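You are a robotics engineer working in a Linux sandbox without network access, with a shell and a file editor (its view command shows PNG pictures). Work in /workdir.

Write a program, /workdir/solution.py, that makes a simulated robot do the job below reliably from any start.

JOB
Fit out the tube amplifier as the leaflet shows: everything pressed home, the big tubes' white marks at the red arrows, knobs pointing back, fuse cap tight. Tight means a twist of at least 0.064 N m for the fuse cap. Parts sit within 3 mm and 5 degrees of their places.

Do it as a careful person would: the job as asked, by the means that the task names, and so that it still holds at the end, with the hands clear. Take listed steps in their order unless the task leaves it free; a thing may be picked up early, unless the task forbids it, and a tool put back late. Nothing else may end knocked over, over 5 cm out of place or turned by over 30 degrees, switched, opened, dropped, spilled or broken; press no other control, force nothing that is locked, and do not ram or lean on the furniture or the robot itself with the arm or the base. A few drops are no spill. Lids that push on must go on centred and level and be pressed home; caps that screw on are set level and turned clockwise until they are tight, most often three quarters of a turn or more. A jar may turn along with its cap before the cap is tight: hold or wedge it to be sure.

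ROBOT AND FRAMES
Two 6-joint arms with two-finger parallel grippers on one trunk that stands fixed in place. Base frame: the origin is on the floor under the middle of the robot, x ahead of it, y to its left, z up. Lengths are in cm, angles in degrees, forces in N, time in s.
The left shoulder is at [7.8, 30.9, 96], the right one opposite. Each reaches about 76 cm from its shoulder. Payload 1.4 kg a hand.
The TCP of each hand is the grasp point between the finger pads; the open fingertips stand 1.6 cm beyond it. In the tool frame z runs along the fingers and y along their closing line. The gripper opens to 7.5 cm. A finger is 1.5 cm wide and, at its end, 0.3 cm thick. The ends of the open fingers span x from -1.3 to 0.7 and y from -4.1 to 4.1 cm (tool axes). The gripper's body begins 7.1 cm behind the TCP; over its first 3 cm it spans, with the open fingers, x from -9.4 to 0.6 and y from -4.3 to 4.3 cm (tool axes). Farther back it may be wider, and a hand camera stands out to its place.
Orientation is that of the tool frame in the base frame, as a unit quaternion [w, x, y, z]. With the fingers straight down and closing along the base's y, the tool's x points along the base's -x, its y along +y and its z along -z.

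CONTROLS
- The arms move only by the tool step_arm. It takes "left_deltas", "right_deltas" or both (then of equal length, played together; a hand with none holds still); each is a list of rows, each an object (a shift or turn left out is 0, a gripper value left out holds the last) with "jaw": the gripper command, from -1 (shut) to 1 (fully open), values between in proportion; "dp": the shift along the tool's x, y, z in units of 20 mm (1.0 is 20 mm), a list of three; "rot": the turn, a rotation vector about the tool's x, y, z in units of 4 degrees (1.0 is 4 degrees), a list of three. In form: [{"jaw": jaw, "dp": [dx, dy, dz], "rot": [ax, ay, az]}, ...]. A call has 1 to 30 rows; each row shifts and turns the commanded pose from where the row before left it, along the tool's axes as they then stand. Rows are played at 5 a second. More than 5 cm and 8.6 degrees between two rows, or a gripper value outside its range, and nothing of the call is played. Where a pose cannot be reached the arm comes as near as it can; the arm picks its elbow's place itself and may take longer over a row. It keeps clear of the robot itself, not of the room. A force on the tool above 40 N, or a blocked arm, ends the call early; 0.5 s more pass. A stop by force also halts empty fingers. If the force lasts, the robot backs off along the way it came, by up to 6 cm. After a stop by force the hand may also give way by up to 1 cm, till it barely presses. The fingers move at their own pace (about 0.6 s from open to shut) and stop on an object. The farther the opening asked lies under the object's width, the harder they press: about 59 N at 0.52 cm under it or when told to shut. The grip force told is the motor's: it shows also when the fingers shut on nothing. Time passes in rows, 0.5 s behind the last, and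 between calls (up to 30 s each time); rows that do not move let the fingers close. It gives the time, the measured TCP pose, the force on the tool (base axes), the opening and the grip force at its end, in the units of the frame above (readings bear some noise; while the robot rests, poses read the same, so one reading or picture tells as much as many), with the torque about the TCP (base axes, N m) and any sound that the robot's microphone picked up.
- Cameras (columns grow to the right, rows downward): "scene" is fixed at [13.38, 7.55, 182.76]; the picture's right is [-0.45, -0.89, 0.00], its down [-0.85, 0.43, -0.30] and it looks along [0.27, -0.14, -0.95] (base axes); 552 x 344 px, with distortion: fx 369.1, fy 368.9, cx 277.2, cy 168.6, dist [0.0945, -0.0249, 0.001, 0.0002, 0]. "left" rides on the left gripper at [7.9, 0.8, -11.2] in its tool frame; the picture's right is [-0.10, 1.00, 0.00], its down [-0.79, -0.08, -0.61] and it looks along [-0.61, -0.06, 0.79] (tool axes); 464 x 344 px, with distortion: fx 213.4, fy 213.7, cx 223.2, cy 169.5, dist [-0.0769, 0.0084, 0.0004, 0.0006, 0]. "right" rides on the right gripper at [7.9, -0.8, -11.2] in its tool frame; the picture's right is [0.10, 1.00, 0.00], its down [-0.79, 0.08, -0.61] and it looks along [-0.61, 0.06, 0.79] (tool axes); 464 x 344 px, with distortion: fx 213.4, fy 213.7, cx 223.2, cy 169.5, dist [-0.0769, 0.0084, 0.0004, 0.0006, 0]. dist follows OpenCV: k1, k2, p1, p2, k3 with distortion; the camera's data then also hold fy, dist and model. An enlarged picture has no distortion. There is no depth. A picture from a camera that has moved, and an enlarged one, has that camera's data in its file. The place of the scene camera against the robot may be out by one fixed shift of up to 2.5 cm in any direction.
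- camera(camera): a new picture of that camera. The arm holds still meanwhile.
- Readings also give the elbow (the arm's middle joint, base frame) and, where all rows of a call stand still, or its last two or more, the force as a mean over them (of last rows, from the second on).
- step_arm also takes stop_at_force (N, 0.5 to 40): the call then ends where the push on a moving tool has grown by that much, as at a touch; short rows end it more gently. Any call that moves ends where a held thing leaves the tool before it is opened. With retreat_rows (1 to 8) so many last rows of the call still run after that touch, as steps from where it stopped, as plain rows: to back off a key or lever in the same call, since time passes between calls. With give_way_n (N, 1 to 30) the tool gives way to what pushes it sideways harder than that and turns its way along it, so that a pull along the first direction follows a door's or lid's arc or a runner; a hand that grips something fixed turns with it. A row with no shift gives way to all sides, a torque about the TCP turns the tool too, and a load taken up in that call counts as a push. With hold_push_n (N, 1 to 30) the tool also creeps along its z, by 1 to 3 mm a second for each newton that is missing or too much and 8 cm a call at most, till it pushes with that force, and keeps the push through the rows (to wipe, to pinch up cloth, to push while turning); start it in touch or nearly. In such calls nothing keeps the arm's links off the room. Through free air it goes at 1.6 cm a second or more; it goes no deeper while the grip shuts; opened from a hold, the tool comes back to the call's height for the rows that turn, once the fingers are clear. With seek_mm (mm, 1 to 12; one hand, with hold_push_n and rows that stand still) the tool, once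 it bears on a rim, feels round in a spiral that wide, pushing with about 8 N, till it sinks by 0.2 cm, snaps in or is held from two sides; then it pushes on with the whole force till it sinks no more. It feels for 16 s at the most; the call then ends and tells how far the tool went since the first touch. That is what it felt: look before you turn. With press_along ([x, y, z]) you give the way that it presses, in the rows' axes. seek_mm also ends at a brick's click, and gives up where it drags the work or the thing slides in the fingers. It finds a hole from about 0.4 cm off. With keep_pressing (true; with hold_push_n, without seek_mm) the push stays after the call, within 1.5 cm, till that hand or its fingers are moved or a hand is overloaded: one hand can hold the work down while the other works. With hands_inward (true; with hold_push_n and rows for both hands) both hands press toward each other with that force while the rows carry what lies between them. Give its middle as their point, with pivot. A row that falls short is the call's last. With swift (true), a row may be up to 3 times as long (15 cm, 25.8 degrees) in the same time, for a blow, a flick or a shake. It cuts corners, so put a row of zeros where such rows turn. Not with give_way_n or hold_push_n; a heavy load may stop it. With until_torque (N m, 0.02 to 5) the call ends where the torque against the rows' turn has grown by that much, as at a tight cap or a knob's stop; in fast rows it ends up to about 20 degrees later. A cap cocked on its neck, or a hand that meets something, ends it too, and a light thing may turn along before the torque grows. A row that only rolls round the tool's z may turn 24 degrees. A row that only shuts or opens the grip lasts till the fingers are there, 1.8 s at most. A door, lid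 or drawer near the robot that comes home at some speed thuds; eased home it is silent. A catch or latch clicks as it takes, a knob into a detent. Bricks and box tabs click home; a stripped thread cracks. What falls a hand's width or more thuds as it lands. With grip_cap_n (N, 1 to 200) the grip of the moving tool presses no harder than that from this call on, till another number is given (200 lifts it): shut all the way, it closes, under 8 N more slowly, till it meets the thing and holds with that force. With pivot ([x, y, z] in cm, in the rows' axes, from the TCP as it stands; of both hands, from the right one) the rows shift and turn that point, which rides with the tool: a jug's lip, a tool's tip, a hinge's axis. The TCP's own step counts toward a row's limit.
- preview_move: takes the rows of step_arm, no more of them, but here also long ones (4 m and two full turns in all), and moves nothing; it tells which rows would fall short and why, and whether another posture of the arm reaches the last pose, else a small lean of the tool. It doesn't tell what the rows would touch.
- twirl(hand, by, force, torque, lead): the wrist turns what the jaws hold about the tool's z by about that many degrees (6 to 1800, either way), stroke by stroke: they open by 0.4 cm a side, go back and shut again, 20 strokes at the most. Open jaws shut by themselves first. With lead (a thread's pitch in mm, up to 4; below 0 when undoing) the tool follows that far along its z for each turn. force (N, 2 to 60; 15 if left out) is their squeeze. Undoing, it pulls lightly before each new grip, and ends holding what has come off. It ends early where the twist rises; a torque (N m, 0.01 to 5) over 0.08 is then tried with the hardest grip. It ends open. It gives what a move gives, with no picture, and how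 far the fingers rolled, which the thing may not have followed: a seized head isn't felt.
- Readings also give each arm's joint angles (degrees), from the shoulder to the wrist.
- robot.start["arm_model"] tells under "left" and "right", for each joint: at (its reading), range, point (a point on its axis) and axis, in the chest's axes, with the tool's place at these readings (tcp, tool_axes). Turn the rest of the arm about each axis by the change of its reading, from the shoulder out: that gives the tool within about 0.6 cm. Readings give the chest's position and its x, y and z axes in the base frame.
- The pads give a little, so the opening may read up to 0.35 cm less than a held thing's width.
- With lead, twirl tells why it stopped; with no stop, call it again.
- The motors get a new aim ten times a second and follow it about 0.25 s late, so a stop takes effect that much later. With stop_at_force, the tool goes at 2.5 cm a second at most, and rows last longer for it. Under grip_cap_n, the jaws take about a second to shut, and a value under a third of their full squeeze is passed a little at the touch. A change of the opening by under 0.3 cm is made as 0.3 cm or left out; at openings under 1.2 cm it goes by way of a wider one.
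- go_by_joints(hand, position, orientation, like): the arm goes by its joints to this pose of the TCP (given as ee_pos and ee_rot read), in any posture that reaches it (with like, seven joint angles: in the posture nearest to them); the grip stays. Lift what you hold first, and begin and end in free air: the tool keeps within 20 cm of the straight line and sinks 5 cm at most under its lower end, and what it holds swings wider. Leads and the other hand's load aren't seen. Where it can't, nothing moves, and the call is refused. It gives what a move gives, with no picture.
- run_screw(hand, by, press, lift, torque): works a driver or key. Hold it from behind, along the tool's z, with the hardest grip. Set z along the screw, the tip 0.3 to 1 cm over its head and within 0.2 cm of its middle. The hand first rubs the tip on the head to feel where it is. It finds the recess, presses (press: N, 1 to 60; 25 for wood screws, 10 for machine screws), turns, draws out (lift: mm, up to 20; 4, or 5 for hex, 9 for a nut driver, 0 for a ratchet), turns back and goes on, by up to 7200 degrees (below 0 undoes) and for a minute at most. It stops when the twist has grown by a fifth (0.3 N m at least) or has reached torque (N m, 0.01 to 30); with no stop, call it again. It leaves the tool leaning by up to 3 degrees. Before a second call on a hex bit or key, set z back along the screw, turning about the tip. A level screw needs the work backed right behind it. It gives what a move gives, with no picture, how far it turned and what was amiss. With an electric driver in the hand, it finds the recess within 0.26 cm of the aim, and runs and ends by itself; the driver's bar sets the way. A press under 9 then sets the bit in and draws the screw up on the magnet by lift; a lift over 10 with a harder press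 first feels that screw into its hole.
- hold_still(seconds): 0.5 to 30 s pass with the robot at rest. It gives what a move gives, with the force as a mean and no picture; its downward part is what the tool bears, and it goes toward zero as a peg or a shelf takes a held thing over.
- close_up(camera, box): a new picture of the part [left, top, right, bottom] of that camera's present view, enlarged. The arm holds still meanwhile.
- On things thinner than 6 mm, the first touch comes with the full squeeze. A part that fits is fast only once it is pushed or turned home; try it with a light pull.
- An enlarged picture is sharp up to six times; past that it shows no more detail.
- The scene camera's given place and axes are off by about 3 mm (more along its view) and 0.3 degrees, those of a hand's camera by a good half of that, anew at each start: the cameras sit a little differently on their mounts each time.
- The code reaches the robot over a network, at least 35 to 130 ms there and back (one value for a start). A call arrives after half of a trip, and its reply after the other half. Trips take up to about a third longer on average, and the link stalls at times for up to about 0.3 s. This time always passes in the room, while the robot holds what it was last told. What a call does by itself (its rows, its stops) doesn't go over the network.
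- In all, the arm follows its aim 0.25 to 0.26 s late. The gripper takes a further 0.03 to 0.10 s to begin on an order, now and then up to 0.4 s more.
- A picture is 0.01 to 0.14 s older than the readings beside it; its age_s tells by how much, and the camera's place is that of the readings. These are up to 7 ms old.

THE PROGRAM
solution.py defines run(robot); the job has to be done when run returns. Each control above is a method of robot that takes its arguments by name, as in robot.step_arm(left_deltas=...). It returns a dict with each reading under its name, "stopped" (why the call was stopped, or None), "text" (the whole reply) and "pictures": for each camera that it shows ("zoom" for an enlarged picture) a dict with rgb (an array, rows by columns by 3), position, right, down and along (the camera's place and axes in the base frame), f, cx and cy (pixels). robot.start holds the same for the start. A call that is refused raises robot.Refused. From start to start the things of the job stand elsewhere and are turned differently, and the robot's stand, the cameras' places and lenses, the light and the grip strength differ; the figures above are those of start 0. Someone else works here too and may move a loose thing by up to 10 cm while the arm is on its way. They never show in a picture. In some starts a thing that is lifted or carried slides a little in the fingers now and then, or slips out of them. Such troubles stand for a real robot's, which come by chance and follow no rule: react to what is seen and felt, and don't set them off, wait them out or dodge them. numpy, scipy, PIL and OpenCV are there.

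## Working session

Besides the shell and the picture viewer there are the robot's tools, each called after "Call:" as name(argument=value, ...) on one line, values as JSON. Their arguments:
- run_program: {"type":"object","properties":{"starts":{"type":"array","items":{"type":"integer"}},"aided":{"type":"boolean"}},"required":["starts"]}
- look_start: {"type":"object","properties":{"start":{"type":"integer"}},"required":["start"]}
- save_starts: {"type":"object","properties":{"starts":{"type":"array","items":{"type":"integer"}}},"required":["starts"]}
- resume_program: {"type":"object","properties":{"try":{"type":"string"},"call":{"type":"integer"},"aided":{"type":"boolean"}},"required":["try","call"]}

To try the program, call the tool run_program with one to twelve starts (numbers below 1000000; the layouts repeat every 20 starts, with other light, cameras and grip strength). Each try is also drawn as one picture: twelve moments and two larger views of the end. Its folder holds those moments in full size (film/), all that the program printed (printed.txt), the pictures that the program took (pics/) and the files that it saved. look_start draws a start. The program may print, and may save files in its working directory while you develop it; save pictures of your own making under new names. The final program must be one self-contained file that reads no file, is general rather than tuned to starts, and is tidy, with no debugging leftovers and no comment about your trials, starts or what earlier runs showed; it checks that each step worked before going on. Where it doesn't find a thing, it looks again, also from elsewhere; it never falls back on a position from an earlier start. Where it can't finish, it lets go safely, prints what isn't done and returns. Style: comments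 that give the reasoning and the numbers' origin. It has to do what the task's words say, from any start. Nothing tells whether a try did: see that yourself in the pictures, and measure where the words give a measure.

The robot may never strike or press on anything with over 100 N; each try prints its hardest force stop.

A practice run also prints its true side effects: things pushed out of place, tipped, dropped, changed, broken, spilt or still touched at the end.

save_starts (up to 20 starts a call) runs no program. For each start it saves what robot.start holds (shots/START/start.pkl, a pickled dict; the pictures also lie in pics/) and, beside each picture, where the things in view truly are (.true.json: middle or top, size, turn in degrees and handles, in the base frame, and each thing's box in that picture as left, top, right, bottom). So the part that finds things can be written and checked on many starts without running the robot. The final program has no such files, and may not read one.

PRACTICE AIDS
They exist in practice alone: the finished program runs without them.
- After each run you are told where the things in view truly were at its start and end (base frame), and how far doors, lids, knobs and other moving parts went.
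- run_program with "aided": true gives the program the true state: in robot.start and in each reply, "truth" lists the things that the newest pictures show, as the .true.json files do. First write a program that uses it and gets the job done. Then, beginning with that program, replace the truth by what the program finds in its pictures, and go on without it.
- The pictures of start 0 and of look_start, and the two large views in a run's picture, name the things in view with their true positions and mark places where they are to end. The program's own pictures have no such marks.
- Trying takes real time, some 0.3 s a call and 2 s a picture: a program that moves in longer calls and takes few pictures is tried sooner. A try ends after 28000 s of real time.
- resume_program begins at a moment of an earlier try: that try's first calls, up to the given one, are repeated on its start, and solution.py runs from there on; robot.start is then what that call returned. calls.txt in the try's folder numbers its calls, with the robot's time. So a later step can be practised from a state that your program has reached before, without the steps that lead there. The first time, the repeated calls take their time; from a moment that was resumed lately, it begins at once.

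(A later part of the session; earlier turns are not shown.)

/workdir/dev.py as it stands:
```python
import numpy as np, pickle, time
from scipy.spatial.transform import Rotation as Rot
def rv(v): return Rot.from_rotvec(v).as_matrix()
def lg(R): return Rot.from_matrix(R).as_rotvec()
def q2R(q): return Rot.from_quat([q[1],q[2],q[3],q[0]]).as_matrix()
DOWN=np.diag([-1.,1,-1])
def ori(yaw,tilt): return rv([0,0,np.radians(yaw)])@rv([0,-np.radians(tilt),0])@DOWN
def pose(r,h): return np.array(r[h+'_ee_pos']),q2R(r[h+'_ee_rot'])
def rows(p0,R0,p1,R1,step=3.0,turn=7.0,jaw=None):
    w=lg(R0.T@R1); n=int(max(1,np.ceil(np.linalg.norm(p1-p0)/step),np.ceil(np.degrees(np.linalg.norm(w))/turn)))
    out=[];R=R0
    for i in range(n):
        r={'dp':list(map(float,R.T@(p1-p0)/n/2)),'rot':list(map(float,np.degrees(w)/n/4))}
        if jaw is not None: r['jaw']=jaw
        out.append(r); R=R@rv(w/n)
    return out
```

View /workdir/v/a.png

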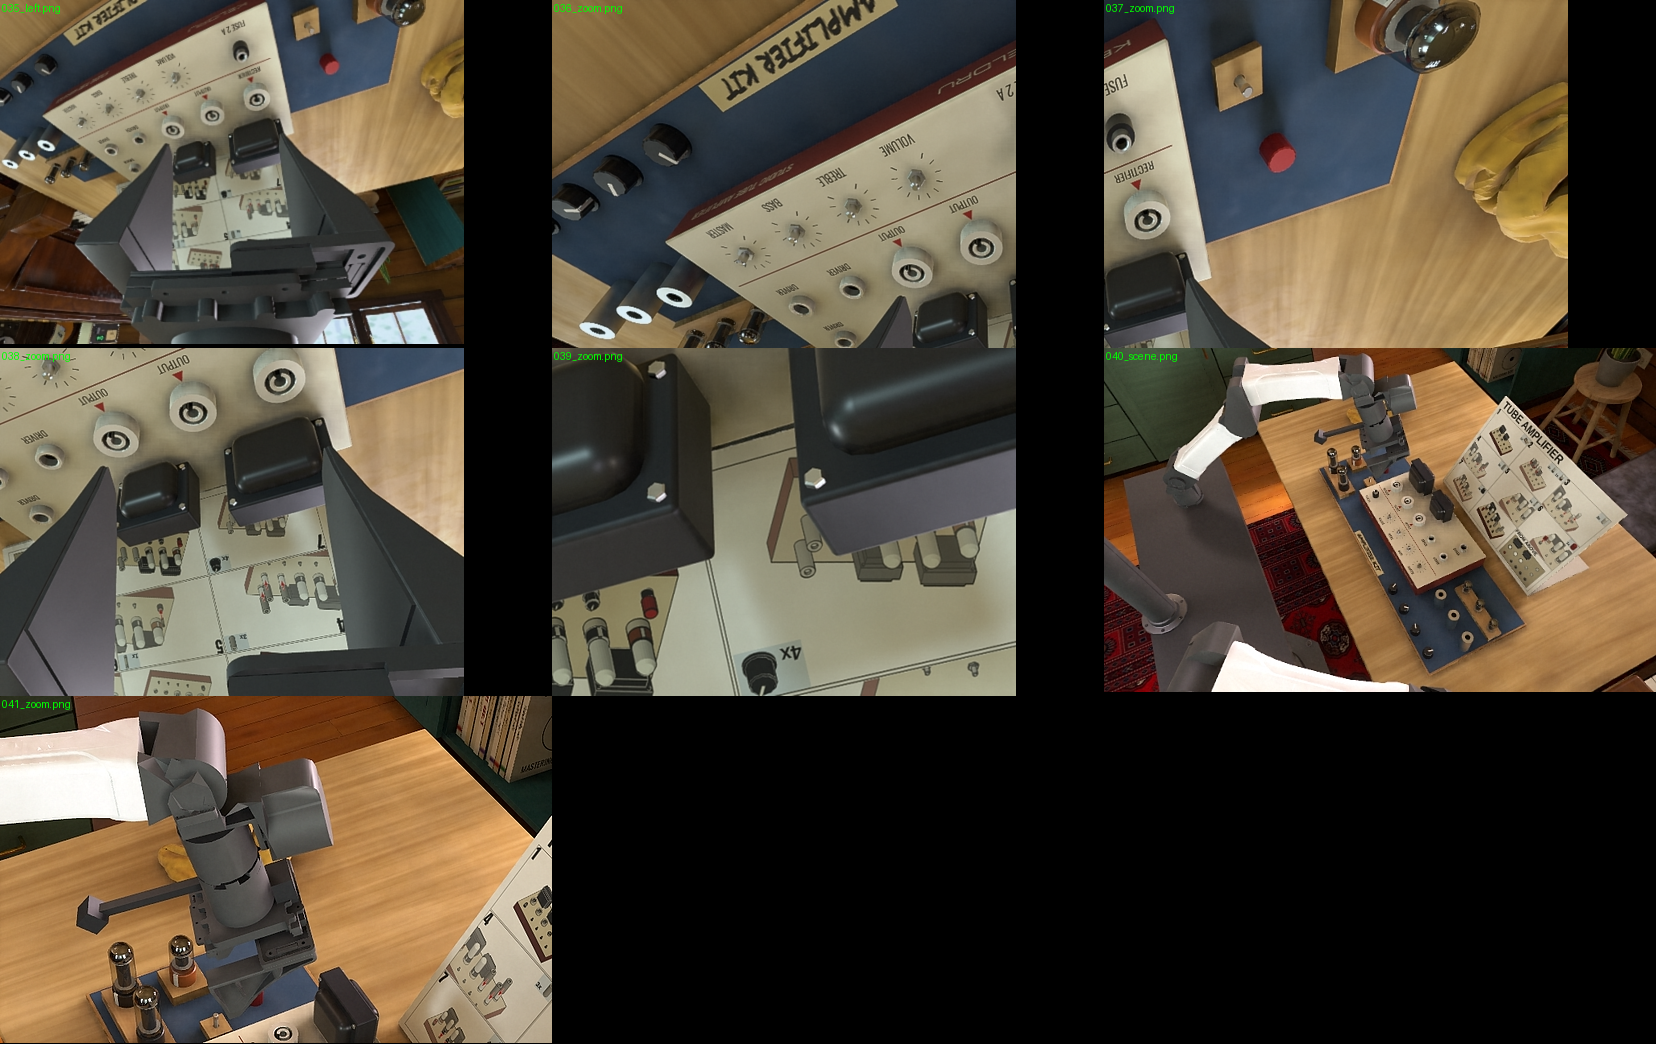

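```bash
cd /workdir; df -h . | tail -1; cat >> dev.py <<'E'
class Log:
    """dev wrapper: records all calls and replies (pictures by file index)"""
    def __init__(s,robot):
        s.r=robot; s.start=robot.start; s.Refused=robot.Refused; s.log=[('start',{},s.strip(robot.start))]
    def strip(s,r):
        o=dict(r); o['pictures']={k:dict(v) for k,v in r.get('pictures',{}).items()}
        import cv2
        for v in o['pictures'].values(): v['png']=cv2.imencode('.png',v.pop('rgb'))[1].tobytes()
        return o
    def __getattr__(s,n):
        def f(**k):
            r=getattr(s.r,n)(**k); s.log.append((n,k,s.strip(r))); return r
        return f
    def note(s,**k): s.log.append(('note',k,{}))
    def save(s): pickle.dump(s.log,open('log.pkl','wb'))
class Mover:
    def __init__(s,robot):
        s.robot=robot; s.r=robot.start; s.cmd={h:pose(s.r,h) for h in('left','right')}
    def go(s,h,p,R,jaw=None,step=3.0,turn=7.0,**kw):
        rw=rows(*s.cmd[h],np.array(p,float),R,step,turn,jaw)+[{}]
        while rw:
            s.r=s.robot.step_arm(**{h+'_deltas':rw[:30]},**kw); rw=rw[30:]
            if s.r['stopped']: print('STOP',s.r['stopped']); break
        s.cmd[h]=(np.array(p,float),R)
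        if hasattr(s.robot,'note'): s.robot.note(cmd=s.cmd[h],hand=h)
        return s.r
E
cp dev.py solution.py; cat >> solution.py <<'E'
def run(robot):
    robot=Log(robot); M=Mover(robot)
    def shots(h,fine=False):
        robot.camera(camera=h)
        for b in ([0,0,232,172],[232,0,464,172],[116,0,348,172],[116,86,348,258]):
            robot.close_up(camera=h,box=b)
    try:
        h='left'
        for p,y,t in [((42,30,100),0,10),((48,22,98),0,10),((50,10,98),-20,20),((55,5,97),-30,38),((57,8,92),-30,40),((56,0,92),-30,45),((57,13,92),0,40),((57,13,92),-60,40),((52,14,93),-60,20),((52,14,93),30,20),((48,12,95),-100,5),((48,14,95),70,5),((45,18,95),0,0),((53,28,95),0,25),((53,28,95),-45,25),((53,28,95),45,25),((46,24,98),0,35)]:
            M.go(h,p,ori(y,t)); shots(h)
        M.go(h,(30,35,102),ori(0,0))
        h='right'
        for p,y,t in [((42,-30,100),0,10),((48,-22,98),0,10),((50,-10,98),20,20),((55,-5,97),30,38),((57,-8,92),30,40),((62,-12,90),15,40),((52,-6,88),20,35),((52,-12,88),-20,30),((52,-14,88),60,20),((46,-20,88),0,0),((46,-25,86),0,20),((54,-26,90),0,25),((60,-26,90),0,35),((60,-26,90),40,35),((60,-26,90),-40,35)]:
            M.go(h,p,ori(y,t)); shots(h)
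        M.go(h,(30,-40,102),ori(0,0))
        robot.camera(camera='scene')
    finally: robot.save()
E
```

```text
/dev/vda        252G  1.4G   80G   2% /
```

Call:
run_program(starts=[0,6,10])

```text
start 0: the program ran to its end; ended at 78 s after 195 calls; force stops 0; side effects: none; picture: runs/005_start0/film.png
truly, at the start (base frame, cm): rectifier tube middle [53.0, 30.0, 79.6], turned -55.0 degrees; output tube middle [45.5, 22.5, 80.7], turned -140.0 degrees; output tube middle [45.5, 30.0, 80.7], turned -70.0 degrees; driver tube middle [59.5, -21.5, 78.6], turned -90.0 degrees; driver tube middle [59.5, -26.7, 78.6], turned -90.0 degrees; driver tube middle [59.5, -31.9, 78.6], turned -90.0 degrees; tube shield middle [52.0, -21.1, 78.4], turned -90.0 degrees; tube shield middle [52.0, -26.7, 78.4], turned -90.0 degrees; tube shield middle [52.0, -32.3, 78.4], turned -90.0 degrees; fuse cap middle [60.0, 24.0, 76.6], turned -90.0 degrees; pointer knob middle [43.7, -12.8, 76.4], turned -65.0 degrees; pointer knob middle [43.7, -18.6, 76.4], turned -130.0 degrees; pointer knob middle [43.7, -24.4, 76.4], turned -25.0 degrees; pointer knob middle [43.7, -30.2, 76.4], turned -105.0 degrees
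truly, at the end (base frame, cm): cartridge fuse middle [53.5, 21.5, 77.0], turned -90.0 degrees; rectifier tube middle [53.0, 30.0, 79.6], turned -55.0 degrees; output tube middle [45.5, 22.5, 80.7], turned -140.0 degrees; driver tube middle [59.5, -21.5, 78.6], turned -90.0 degrees; driver tube middle [59.5, -26.7, 78.6], turned -90.0 degrees; driver tube middle [59.5, -31.9, 78.6], turned -90.0 degrees; tube shield middle [52.0, -21.1, 78.4], turned -90.0 degrees; tube shield middle [52.0, -26.7, 78.4], turned -90.0 degrees; tube shield middle [52.0, -32.3, 78.4], turned -90.0 degrees; fuse cap middle [60.0, 24.0, 76.6], turned -90.0 degrees; pointer knob middle [43.7, -12.8, 76.4], turned -65.0 degrees; pointer knob middle [43.7, -18.6, 76.4], turned -130.0 degrees; pointer knob middle [43.7, -24.4, 76.4], turned -25.0 degrees; pointer knob middle [43.7, -30.2, 76.4], turned -105.0 degrees; amplifier chassis middle [58.0, 0.0, 81.2], turned -90.0 degrees; amplifier kit board middle [55.0, 0.0, 75.7], turned -90.0 degrees

start 6: the program ran to its end; ended at 76 s after 195 calls; force stops 0; side effects: none; picture: runs/005_start6/film.png
truly, at the start (base frame, cm): rectifier tube middle [53.0, 30.0, 79.6], turned -55.0 degrees; output tube middle [45.5, 22.5, 80.7], turned -140.0 degrees; output tube middle [45.5, 30.0, 80.7], turned -70.0 degrees; driver tube middle [59.5, -21.5, 78.6], turned -90.0 degrees; driver tube middle [59.5, -26.7, 78.6], turned -90.0 degrees; driver tube middle [59.5, -31.9, 78.6], turned -90.0 degrees; tube shield middle [52.0, -21.1, 78.4], turned -90.0 degrees; tube shield middle [52.0, -26.7, 78.4], turned -90.0 degrees; tube shield middle [52.0, -32.3, 78.4], turned -90.0 degrees; fuse cap middle [60.0,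 24.0, 76.6], turned -90.0 degrees; pointer knob middle [43.7, -12.8, 76.4], turned -65.0 degrees; pointer knob middle [43.7, -18.6, 76.4], turned -130.0 degrees; pointer knob middle [43.7, -24.4, 76.4], turned -25.0 degrees; pointer knob middle [43.7, -30.2, 76.4], turned -105.0 degrees
truly, at the end (base frame, cm): cartridge fuse middle [53.5, 21.5, 77.0], turned -90.0 degrees; rectifier tube middle [53.0, 30.0, 79.6], turned -55.0 degrees; output tube middle [45.5, 22.5, 80.7], turned -140.0 degrees; output tube middle [45.5, 30.0, 80.7], turned -70.0 degrees; driver tube middle [59.5, -21.5, 78.6], turned -90.0 degrees; driver tube middle [59.5, -26.7, 78.6], turned -90.0 degrees; driver tube middle [59.5, -31.9, 78.6], turned -90.0 degrees; tube shield middle [52.0, -21.1, 78.4], turned -90.0 degrees; tube shield middle [52.0, -26.7, 78.4], turned -90.0 degrees; tube shield middle [52.0, -32.3, 78.4], turned -90.0 degrees; fuse cap middle [60.0, 24.0, 76.6], turned -90.0 degrees; pointer knob middle [43.7, -12.8, 76.4], turned -65.0 degrees; pointer knob middle [43.7, -18.6, 76.4], turned -130.0 degrees; pointer knob middle [43.7, -24.4, 76.4], turned -25.0 degrees; pointer knob middle [43.7, -30.2, 76.4], turned -105.0 degrees; amplifier chassis middle [58.0, 0.0, 81.2], turned -90.0 degrees

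start 10: the program ran to its end; ended at 88 s after 195 calls; force stops 0; side effects: none; picture: runs/005_start10/film.png
truly, at the start (base frame, cm): rectifier tube middle [53.0, 30.0, 79.6], turned -55.0 degrees; output tube middle [45.5, 22.5, 80.7], turned -140.0 degrees; output tube middle [45.5, 30.0, 80.7], turned -70.0 degrees; driver tube middle [59.5, -21.5, 78.6], turned -90.0 degrees; driver tube middle [59.5, -26.7, 78.6], turned -90.0 degrees; driver tube middle [59.5, -31.9, 78.6], turned -90.0 degrees; tube shield middle [52.0, -21.1, 78.4], turned -90.0 degrees; tube shield middle [52.0, -26.7, 78.4], turned -90.0 degrees; tube shield middle [52.0, -32.3, 78.4], turned -90.0 degrees; fuse cap middle [60.0, 24.0, 76.6], turned -90.0 degrees; pointer knob middle [43.7, -12.8, 76.4], turned -65.0 degrees; pointer knob middle [43.7, -18.6, 76.4], turned -130.0 degrees; pointer knob middle [43.7, -24.4, 76.4], turned -25.0 degrees; pointer knob middle [43.7, -30.2, 76.4], turned -105.0 degrees
truly, at the end (base frame, cm): cartridge fuse middle [53.5, 21.5, 77.0], turned -90.0 degrees; rectifier tube middle [53.0, 30.0, 79.6], turned -55.0 degrees; output tube middle [45.5, 22.5, 80.7], turned -140.0 degrees; output tube middle [45.5, 30.0, 80.7], turned -70.0 degrees; driver tube middle [59.5, -21.5, 78.6], turned -90.0 degrees; driver tube middle [59.5, -26.7, 78.6], turned -90.0 degrees; driver tube middle [59.5, -31.9, 78.6], turned -90.0 degrees; tube shield middle [52.0, -21.1, 78.4], turned -90.0 degrees; tube shield middle [52.0, -26.7, 78.4], turned -90.0 degrees; tube shield middle [52.0, -32.3, 78.4], turned -90.0 degrees; fuse cap middle [60.0, 24.0, 76.6], turned -90.0 degrees; pointer knob middle [43.7, -12.8, 76.4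], turned -65.0 degrees; pointer knob middle [43.7, -18.6, 76.4], turned -130.0 degrees; pointer knob middle [43.7, -24.4, 76.4], turned -25.0 degrees; pointer knob middle [43.7, -30.2, 76.4], turned -105.0 degrees; amplifier chassis middle [58.0, 0.0, 81.2], turned -90.0 degrees
```

```bash
ls /workdir/runs
```

```text
002_start1
003_start3
004_start2
005_start0
005_start10
005_start6
```

```bash
cd /workdir; cat > ld.py <<'E'
import pickle,cv2,numpy as np
def load(run):
    L=pickle.load(open(f'/workdir/runs/{run}/log.pkl','rb'))
    return L
def rgb(p): return cv2.imdecode(np.frombuffer(p['png'],np.uint8),cv2.IMREAD_COLOR)
def views(run):
    """list of dict(hand, reading, pics[]) one per rest pose"""
    L=load(run); V=[]; r=L[0][2]; cur=None; cmd=None
    for n,k,o in L[1:]:
        if n=='note': cmd=k.get('cmd',cmd); continue
        if n in('camera','close_up'):
            if cur is None or cur['cam']!=k['camera']:
                cur=dict(cam=k['camera'],r=r,pics=[],cmd=cmd); V.append(cur)
            p=list(o['pictures'].values())[0]; p['rgb']=rgb(p); cur['pics'].append(p)
        elif 'left_ee_pos' in o: r=o; cur=None
    return V,L[0][2]
def sheet(ims,out,cols=4,scale=1,labels=None):
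    h=max(i.shape[0] for i in ims);w=max(i.shape[1] for i in ims)
    rows=(len(ims)+cols-1)//cols; W=np.zeros((rows*h,cols*w,3),np.uint8)
    for k,i in enumerate(ims):
        if i.ndim==2: i=np.dstack([i]*3)
        i=i.copy(); cv2.putText(i,str(labels[k] if labels else k),(2,12),0,0.45,(0,255,0),1)
        W[(k//cols)*h:(k//cols)*h+i.shape[0],(k%cols)*w:(k%cols)*w+i.shape[1]]=i
    if scale!=1: W=cv2.resize(W,None,fx=scale,fy=scale,interpolation=cv2.INTER_AREA if scale<1 else cv2.INTER_CUBIC)
    cv2.imwrite(out,W[:,:,::-1])
E
python3 -c "
from ld import *
V,_=views('005_start6')
sheet([V[i]['pics'][0]['rgb'][::-1,::-1] for i in (0,1,3,4,5,6,8,10,12,13,14,16,18,21,22,23)],'v/a.png',4,0.9,labels=[str(i) for i in (0,1,3,4,5,6,8,10,12,13,14,16,18,21,22,23)])
"
```

```text
(no output)
```

View /workdir/v/a.png

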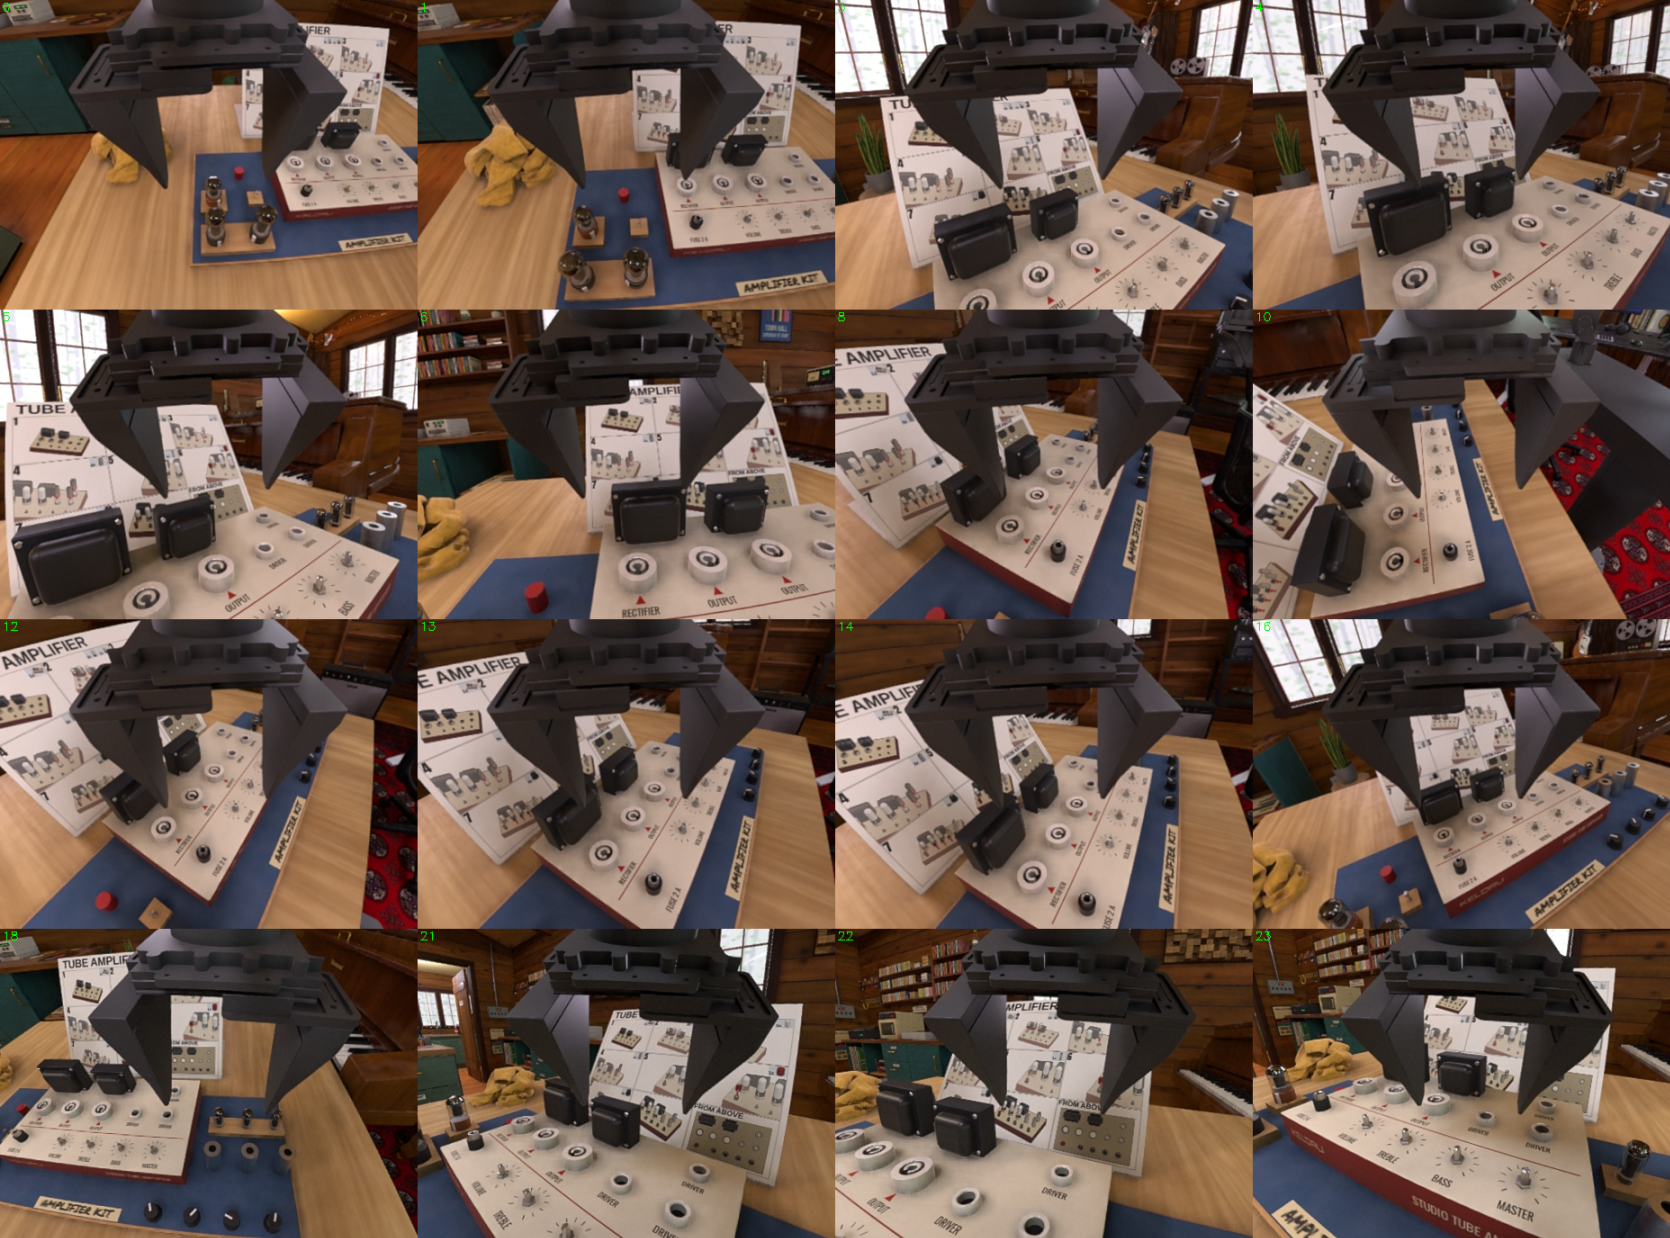

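```bash
cd /workdir; python3 -c "
from ld import *
from dev import *
V,_=views('005_start6')
for i,v in enumerate(V[:-1]):
    h=v['cam']; p,R=pose(v['r'],h)
    print(i,v['cmd'][0],np.round(p-v['cmd'][0],2),np.round(np.degrees(lg(R@v['cmd'][1].T)),1),v['r'][h+'_joint angles'],v['r']['stopped'], [k for k in v['r'] if not any(k.startswith(a) for a in ('left_','right_','chest','text','stopped','clock','pictures','left joints','right joints'))])
"; cat runs/005_start6/printed.txt
```

```text
0 [ 42.  30. 100.] [-0.38  0.11  0.  ] [-0.4  0.2  0.1] [-0.3, 19.6, 0.0, 76.0, 74.5, 89.6, -0.2] None []
1 [48. 22. 98.] [-0.09  0.21  0.38] [-0.5 -0.4 -0. ] [10.0, 37.2, 0.0, 53.3, 79.1, 91.3, 9.9] None []
2 [50. 10. 98.] [0.05 0.33 0.31] [-0.2  0.2  0.6] [24.1, 42.9, 0.0, 44.5, 72.7, 91.4, 4.5] None []
3 [55.  5. 97.] [ 0.21  0.35 -0.78] [0.8 0.9 0.8] [26.4, 40.1, 0.0, 59.3, 43.9, 88.5, -2.5] None []
4 [57.  8. 92.] [-0.11 -0.03 -0.33] [0.4 0.4 0.4] [22.5, 39.1, 0.0, 72.4, 29.2, 85.6, -5.6] None []
5 [56.  0. 92.] [-0.2   0.26  0.31] [-0.   0.1 -0.3] [30.9, 40.6, 0.0, 71.3, 23.1, 90.4, 0.5] None []
6 [57. 13. 92.] [ 0.21 -0.29 -0.4 ] [-0.1  0.  -0.7] [21.4, 36.5, 0.0, 76.9, 28.5, 103.1, 16.2] None []
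7 [57. 13. 92.] [-0.15  0.    0.31] [ 0.  -0.4  0.5] [12.8, 41.1, 0.0, 66.4, 42.3, 62.2, -39.2] None []
8 [52. 14. 93.] [-0.12  0.13  0.23] [-0.8 -0.4  0.1] [17.6, 43.2, 0.0, 55.6, 65.6, 76.0, -40.4] None []
9 [52. 14. 93.] [-0.08  0.18  0.29] [-0.5 -0.  -0.2] [20.2, 45.3, 0.0, 51.6, 69.8, 104.7, 48.4] None []
10 [48. 12. 95.] [ 1.   -0.15  0.2 ] [-1.1 -2.6  0.6] [26.4, 47.6, 0.0, 43.1, 85.1, 85.5, -72.9] None []
11 [48. 14. 95.] [ 0.89 -2.11  0.16] [   2.6   -4.3 -119.6] [24.3, 51.5, 0.0, 35.9, 84.0, 87.6, -25.2] None ['left hand out of reach, approached as far as the arm can']
12 [45. 18. 95.] [ 4.53 -5.95  0.14] [ -2.   -9.8 -54.8] [24.3, 52.0, 0.0, 34.9, 83.9, 87.5, -30.6] None ['left hand out of reach, approached as far as the arm can']
13 [53. 28. 95.] [  1.87 -16.54   0.77] [  7.3   2.1 -54.4] [21.3, 58.0, 0.0, 22.8, 79.6, 83.4, -33.1] None ['left hand out of reach, approached as far as the arm can']
14 [53. 28. 95.] [  2.44 -16.76   0.48] [  6.9  -1.9 -12.7] [21.1, 59.4, 0.0, 21.0, 79.5, 82.1, -36.5] None ['left hand out of reach, approached as far as the arm can']
15 [53. 28. 95.] [  0.77 -15.89  -0.04] [  6.7   2.5 -24. ] [25.0, 58.1, 0.0, 25.2, 82.1, 113.5, 41.4] None ['left hand out of reach, approached as far as the arm can']
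16 [46. 24. 98.] [ -1.43 -12.55   0.41] [  8.4   6.9 -23.1] [28.7, 19.9, 0.0, 81.7, 52.4, 98.3, 1.7] None []
17 [ 42. -30. 100.] [-0.42 -0.21 -0.05] [ 0.2  0.1 -0.2] [-0.4, 19.5, 0.0, 76.3, 74.3, 89.7, -0.3] None []
18 [ 48. -22.  98.] [ 0.08 -0.21  0.25] [ 0.4 -0.6 -0.1] [10.0, 37.6, 0.0, 53.0, 78.9, 91.5, 10.0] None []
19 [ 50. -10.  98.] [-0.15 -0.32  0.25] [ 0.3 -0.  -0.7] [24.2, 41.9, 0.0, 46.6, 71.5, 91.4, 4.7] None []
20 [55. -5. 97.] [ 0.16 -0.47 -0.46] [-0.5  0.8 -1.2] [26.2, 39.6, 0.0, 59.6, 43.8, 88.5, -2.1] None []
21 [57. -8. 92.] [-0.02 -0.03 -0.13] [-0.5  0.3 -0.5] [22.4, 39.2, 0.0, 72.0, 29.5, 85.6, -5.6] None []
22 [ 62. -12.  90.] [-0.18  0.34  0.52] [ 0.2 -0.7  0.9] [18.5, 47.0, 0.0, 62.1, 30.1, 91.7, 1.9] None []
23 [52. -6. 88.] [ 0.08 -0.24 -0.64] [-0.3  1.1  0. ] [28.2, 37.3, 0.0, 83.1, 25.9, 94.5, 6.8] None []
24 [ 52. -12.  88.] [-0.23  0.23  0.34] [ 0.2 -0.4  0.9] [25.4, 38.0, 0.0, 77.3, 41.9, 110.5, 40.4] None []
25 [ 52. -14.  88.] [-0.09  0.15  0.36] [ 0.  -0.8 -0.4] [18.2, 43.4, 0.0, 66.3, 54.4, 77.1, -39.7] None []
26 [ 46. -20.  88.] [0.18 0.3  0.38] [ 0.8 -1.   0.8] [12.9, 43.6, 0.0, 66.2, 69.1, 89.4, 12.1] None []
27 [ 46. -25.  86.] [-0.07  0.17 -0.34] [0.3 0.7 0.2] [7.5, 25.5, 0.0, 101.8, 33.6, 92.2, 7.0] None []
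28 [ 54. -26.  90.] [-0.14  0.09  0.2 ] [ 0.1 -0.4  0. ] [5.2, 34.2, 0.0, 78.8, 41.8, 92.1, 4.7] None []
29 [ 60. -26.  90.] [-0.36  0.26  0.3 ] [0.4 0.3 0.2] [5.0, 39.6, 0.0, 72.7, 33.0, 92.4, 4.1] None []
30 [ 60. -26.  90.] [-0.04  0.14  0.39] [-0.2 -0.5 -0.3] [0.5, 44.6, 0.0, 63.3, 43.2, 68.9, -33.9] None []
31 [ 60. -26.  90.] [-0.06 -0.25  0.34] [ 0.1 -0.5  0.2] [8.7, 47.3, 0.0, 58.1, 49.1, 115.3, 42.7] None []
```

```bash
cd /workdir; cat > t1.py <<'E'
import json,cv2,numpy as np
from scipy.optimize import least_squares
from dev import rv
def cam(n):
    j=json.load(open(f'runs/003_start3/pics/{n:03d}_zoom.json')); j['rgb']=cv2.imread(f'runs/003_start3/pics/{n:03d}_zoom.png'); return j
def proj(j,P,dp=0):
    R=np.array([j['right'],j['down'],j['along']]); q=(P-np.array(j['position'])-dp)@R.T
    return q[...,:2]/q[...,2:]*j['f']+[j['cx'],j['cy']]
obs=[(9,(48,17,1),(1183-1104,819-694)),(10,(48,-17,1),(148,1360-1041)),(10,(68,-17,1),(483,1262-1041)),
 (12,(52,-21.1,81.4),(1299-1104,1109-1041)),(12,(52,-26.7,81.4),(1335-1104,1185-1041)),(12,(52,-32.3,81.4),(1373-1104,1266-1041)),(11,(60,24,77.8),(951-552,1226-1041)),(12,(68.5,-34.5,75.4),(1606-1104,1263-1041))]
def res(x):
    o=[]
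    for n,P,uv in obs:
        P=np.array(P,float)
        if P[2]==1:P[2]=x[3]
        o+=list(proj(cam(n),P,x[:3])-uv)
    return o
s=least_squares(res,[0,0,0,80]); print(s.x,np.round(s.fun,1))
S=40
xs=69-np.arange(22*S)/S; ys=18-np.arange(36*S)/S
P=np.stack(np.broadcast_arrays(xs[:,None],ys[None,:],s.x[3]),-1)
W=np.zeros(P.shape,np.uint8)
for n in (8,9,10):
    j=cam(n);uv=proj(j,P,s.x[:3]).astype(np.float32)
    im=cv2.remap(j['rgb'],uv[...,0],uv[...,1],cv2.INTER_CUBIC); m=(uv>1).all(-1)&(uv[...,0]<550)&(uv[...,1]<345); W[m]=im[m]
for x in range(48,69,2): cv2.putText(W,str(x),(0,int((69-x)*S)+4),0,0.4,(0,255,0))
for y in range(-16,18,2): cv2.putText(W,str(y),(int((18-y)*S)-6,12),0,0.4,(0,255,0))
for x in range(48,69):
  for y in range(-17,18): W[int((69-x)*S),int((18-y)*S)]=(255,0,0)
cv2.imwrite('v/a.png',W)
E
python3 t1.py
```

```text
[-0.40191815  1.96666909 -0.56393754 80.58386773] [-2.4  0.8  0.1  0.1  1.1 -0.5  0.3  1.7 -0.3  0.1  0.2 -0.3 -0.9  1.5
  1.8 -3.5]
```

View /workdir/v/a.png

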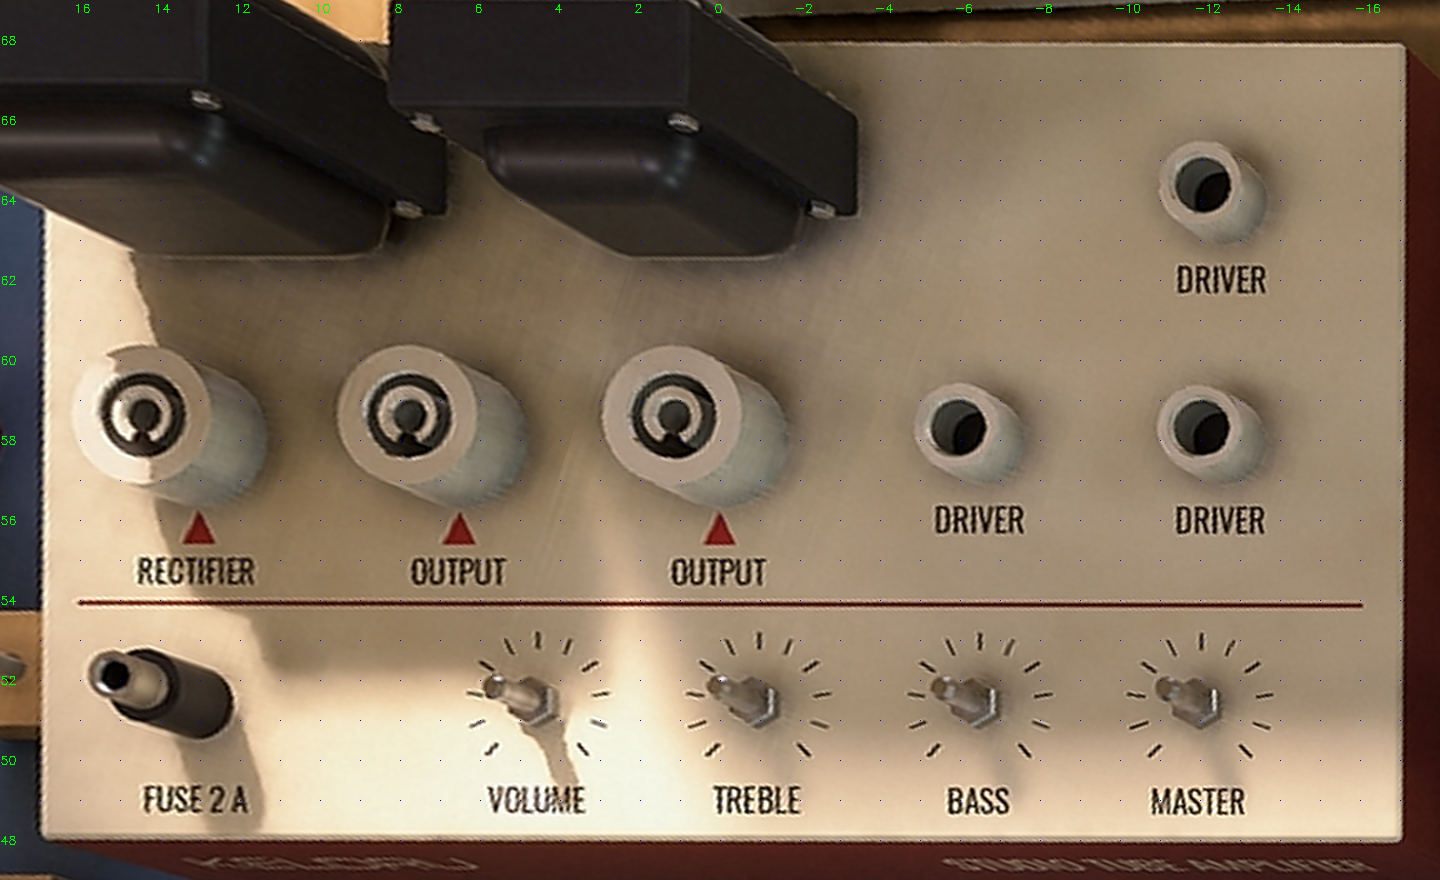

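```bash
cd /workdir; python3 -c "
from ld import *
V,_=views('005_start10')
ids=[(0,3),(1,3),(1,2),(6,3),(9,3),(8,3),(18,3),(18,1),(22,3),(23,3),(26,3),(27,3),(28,3),(29,3),(30,3),(24,3)]
sheet([V[i]['pics'][j]['rgb'][::-1,::-1] for i,j in ids],'v/a.png',4,0.95,labels=ids)
"
```

```text
(no output)
```

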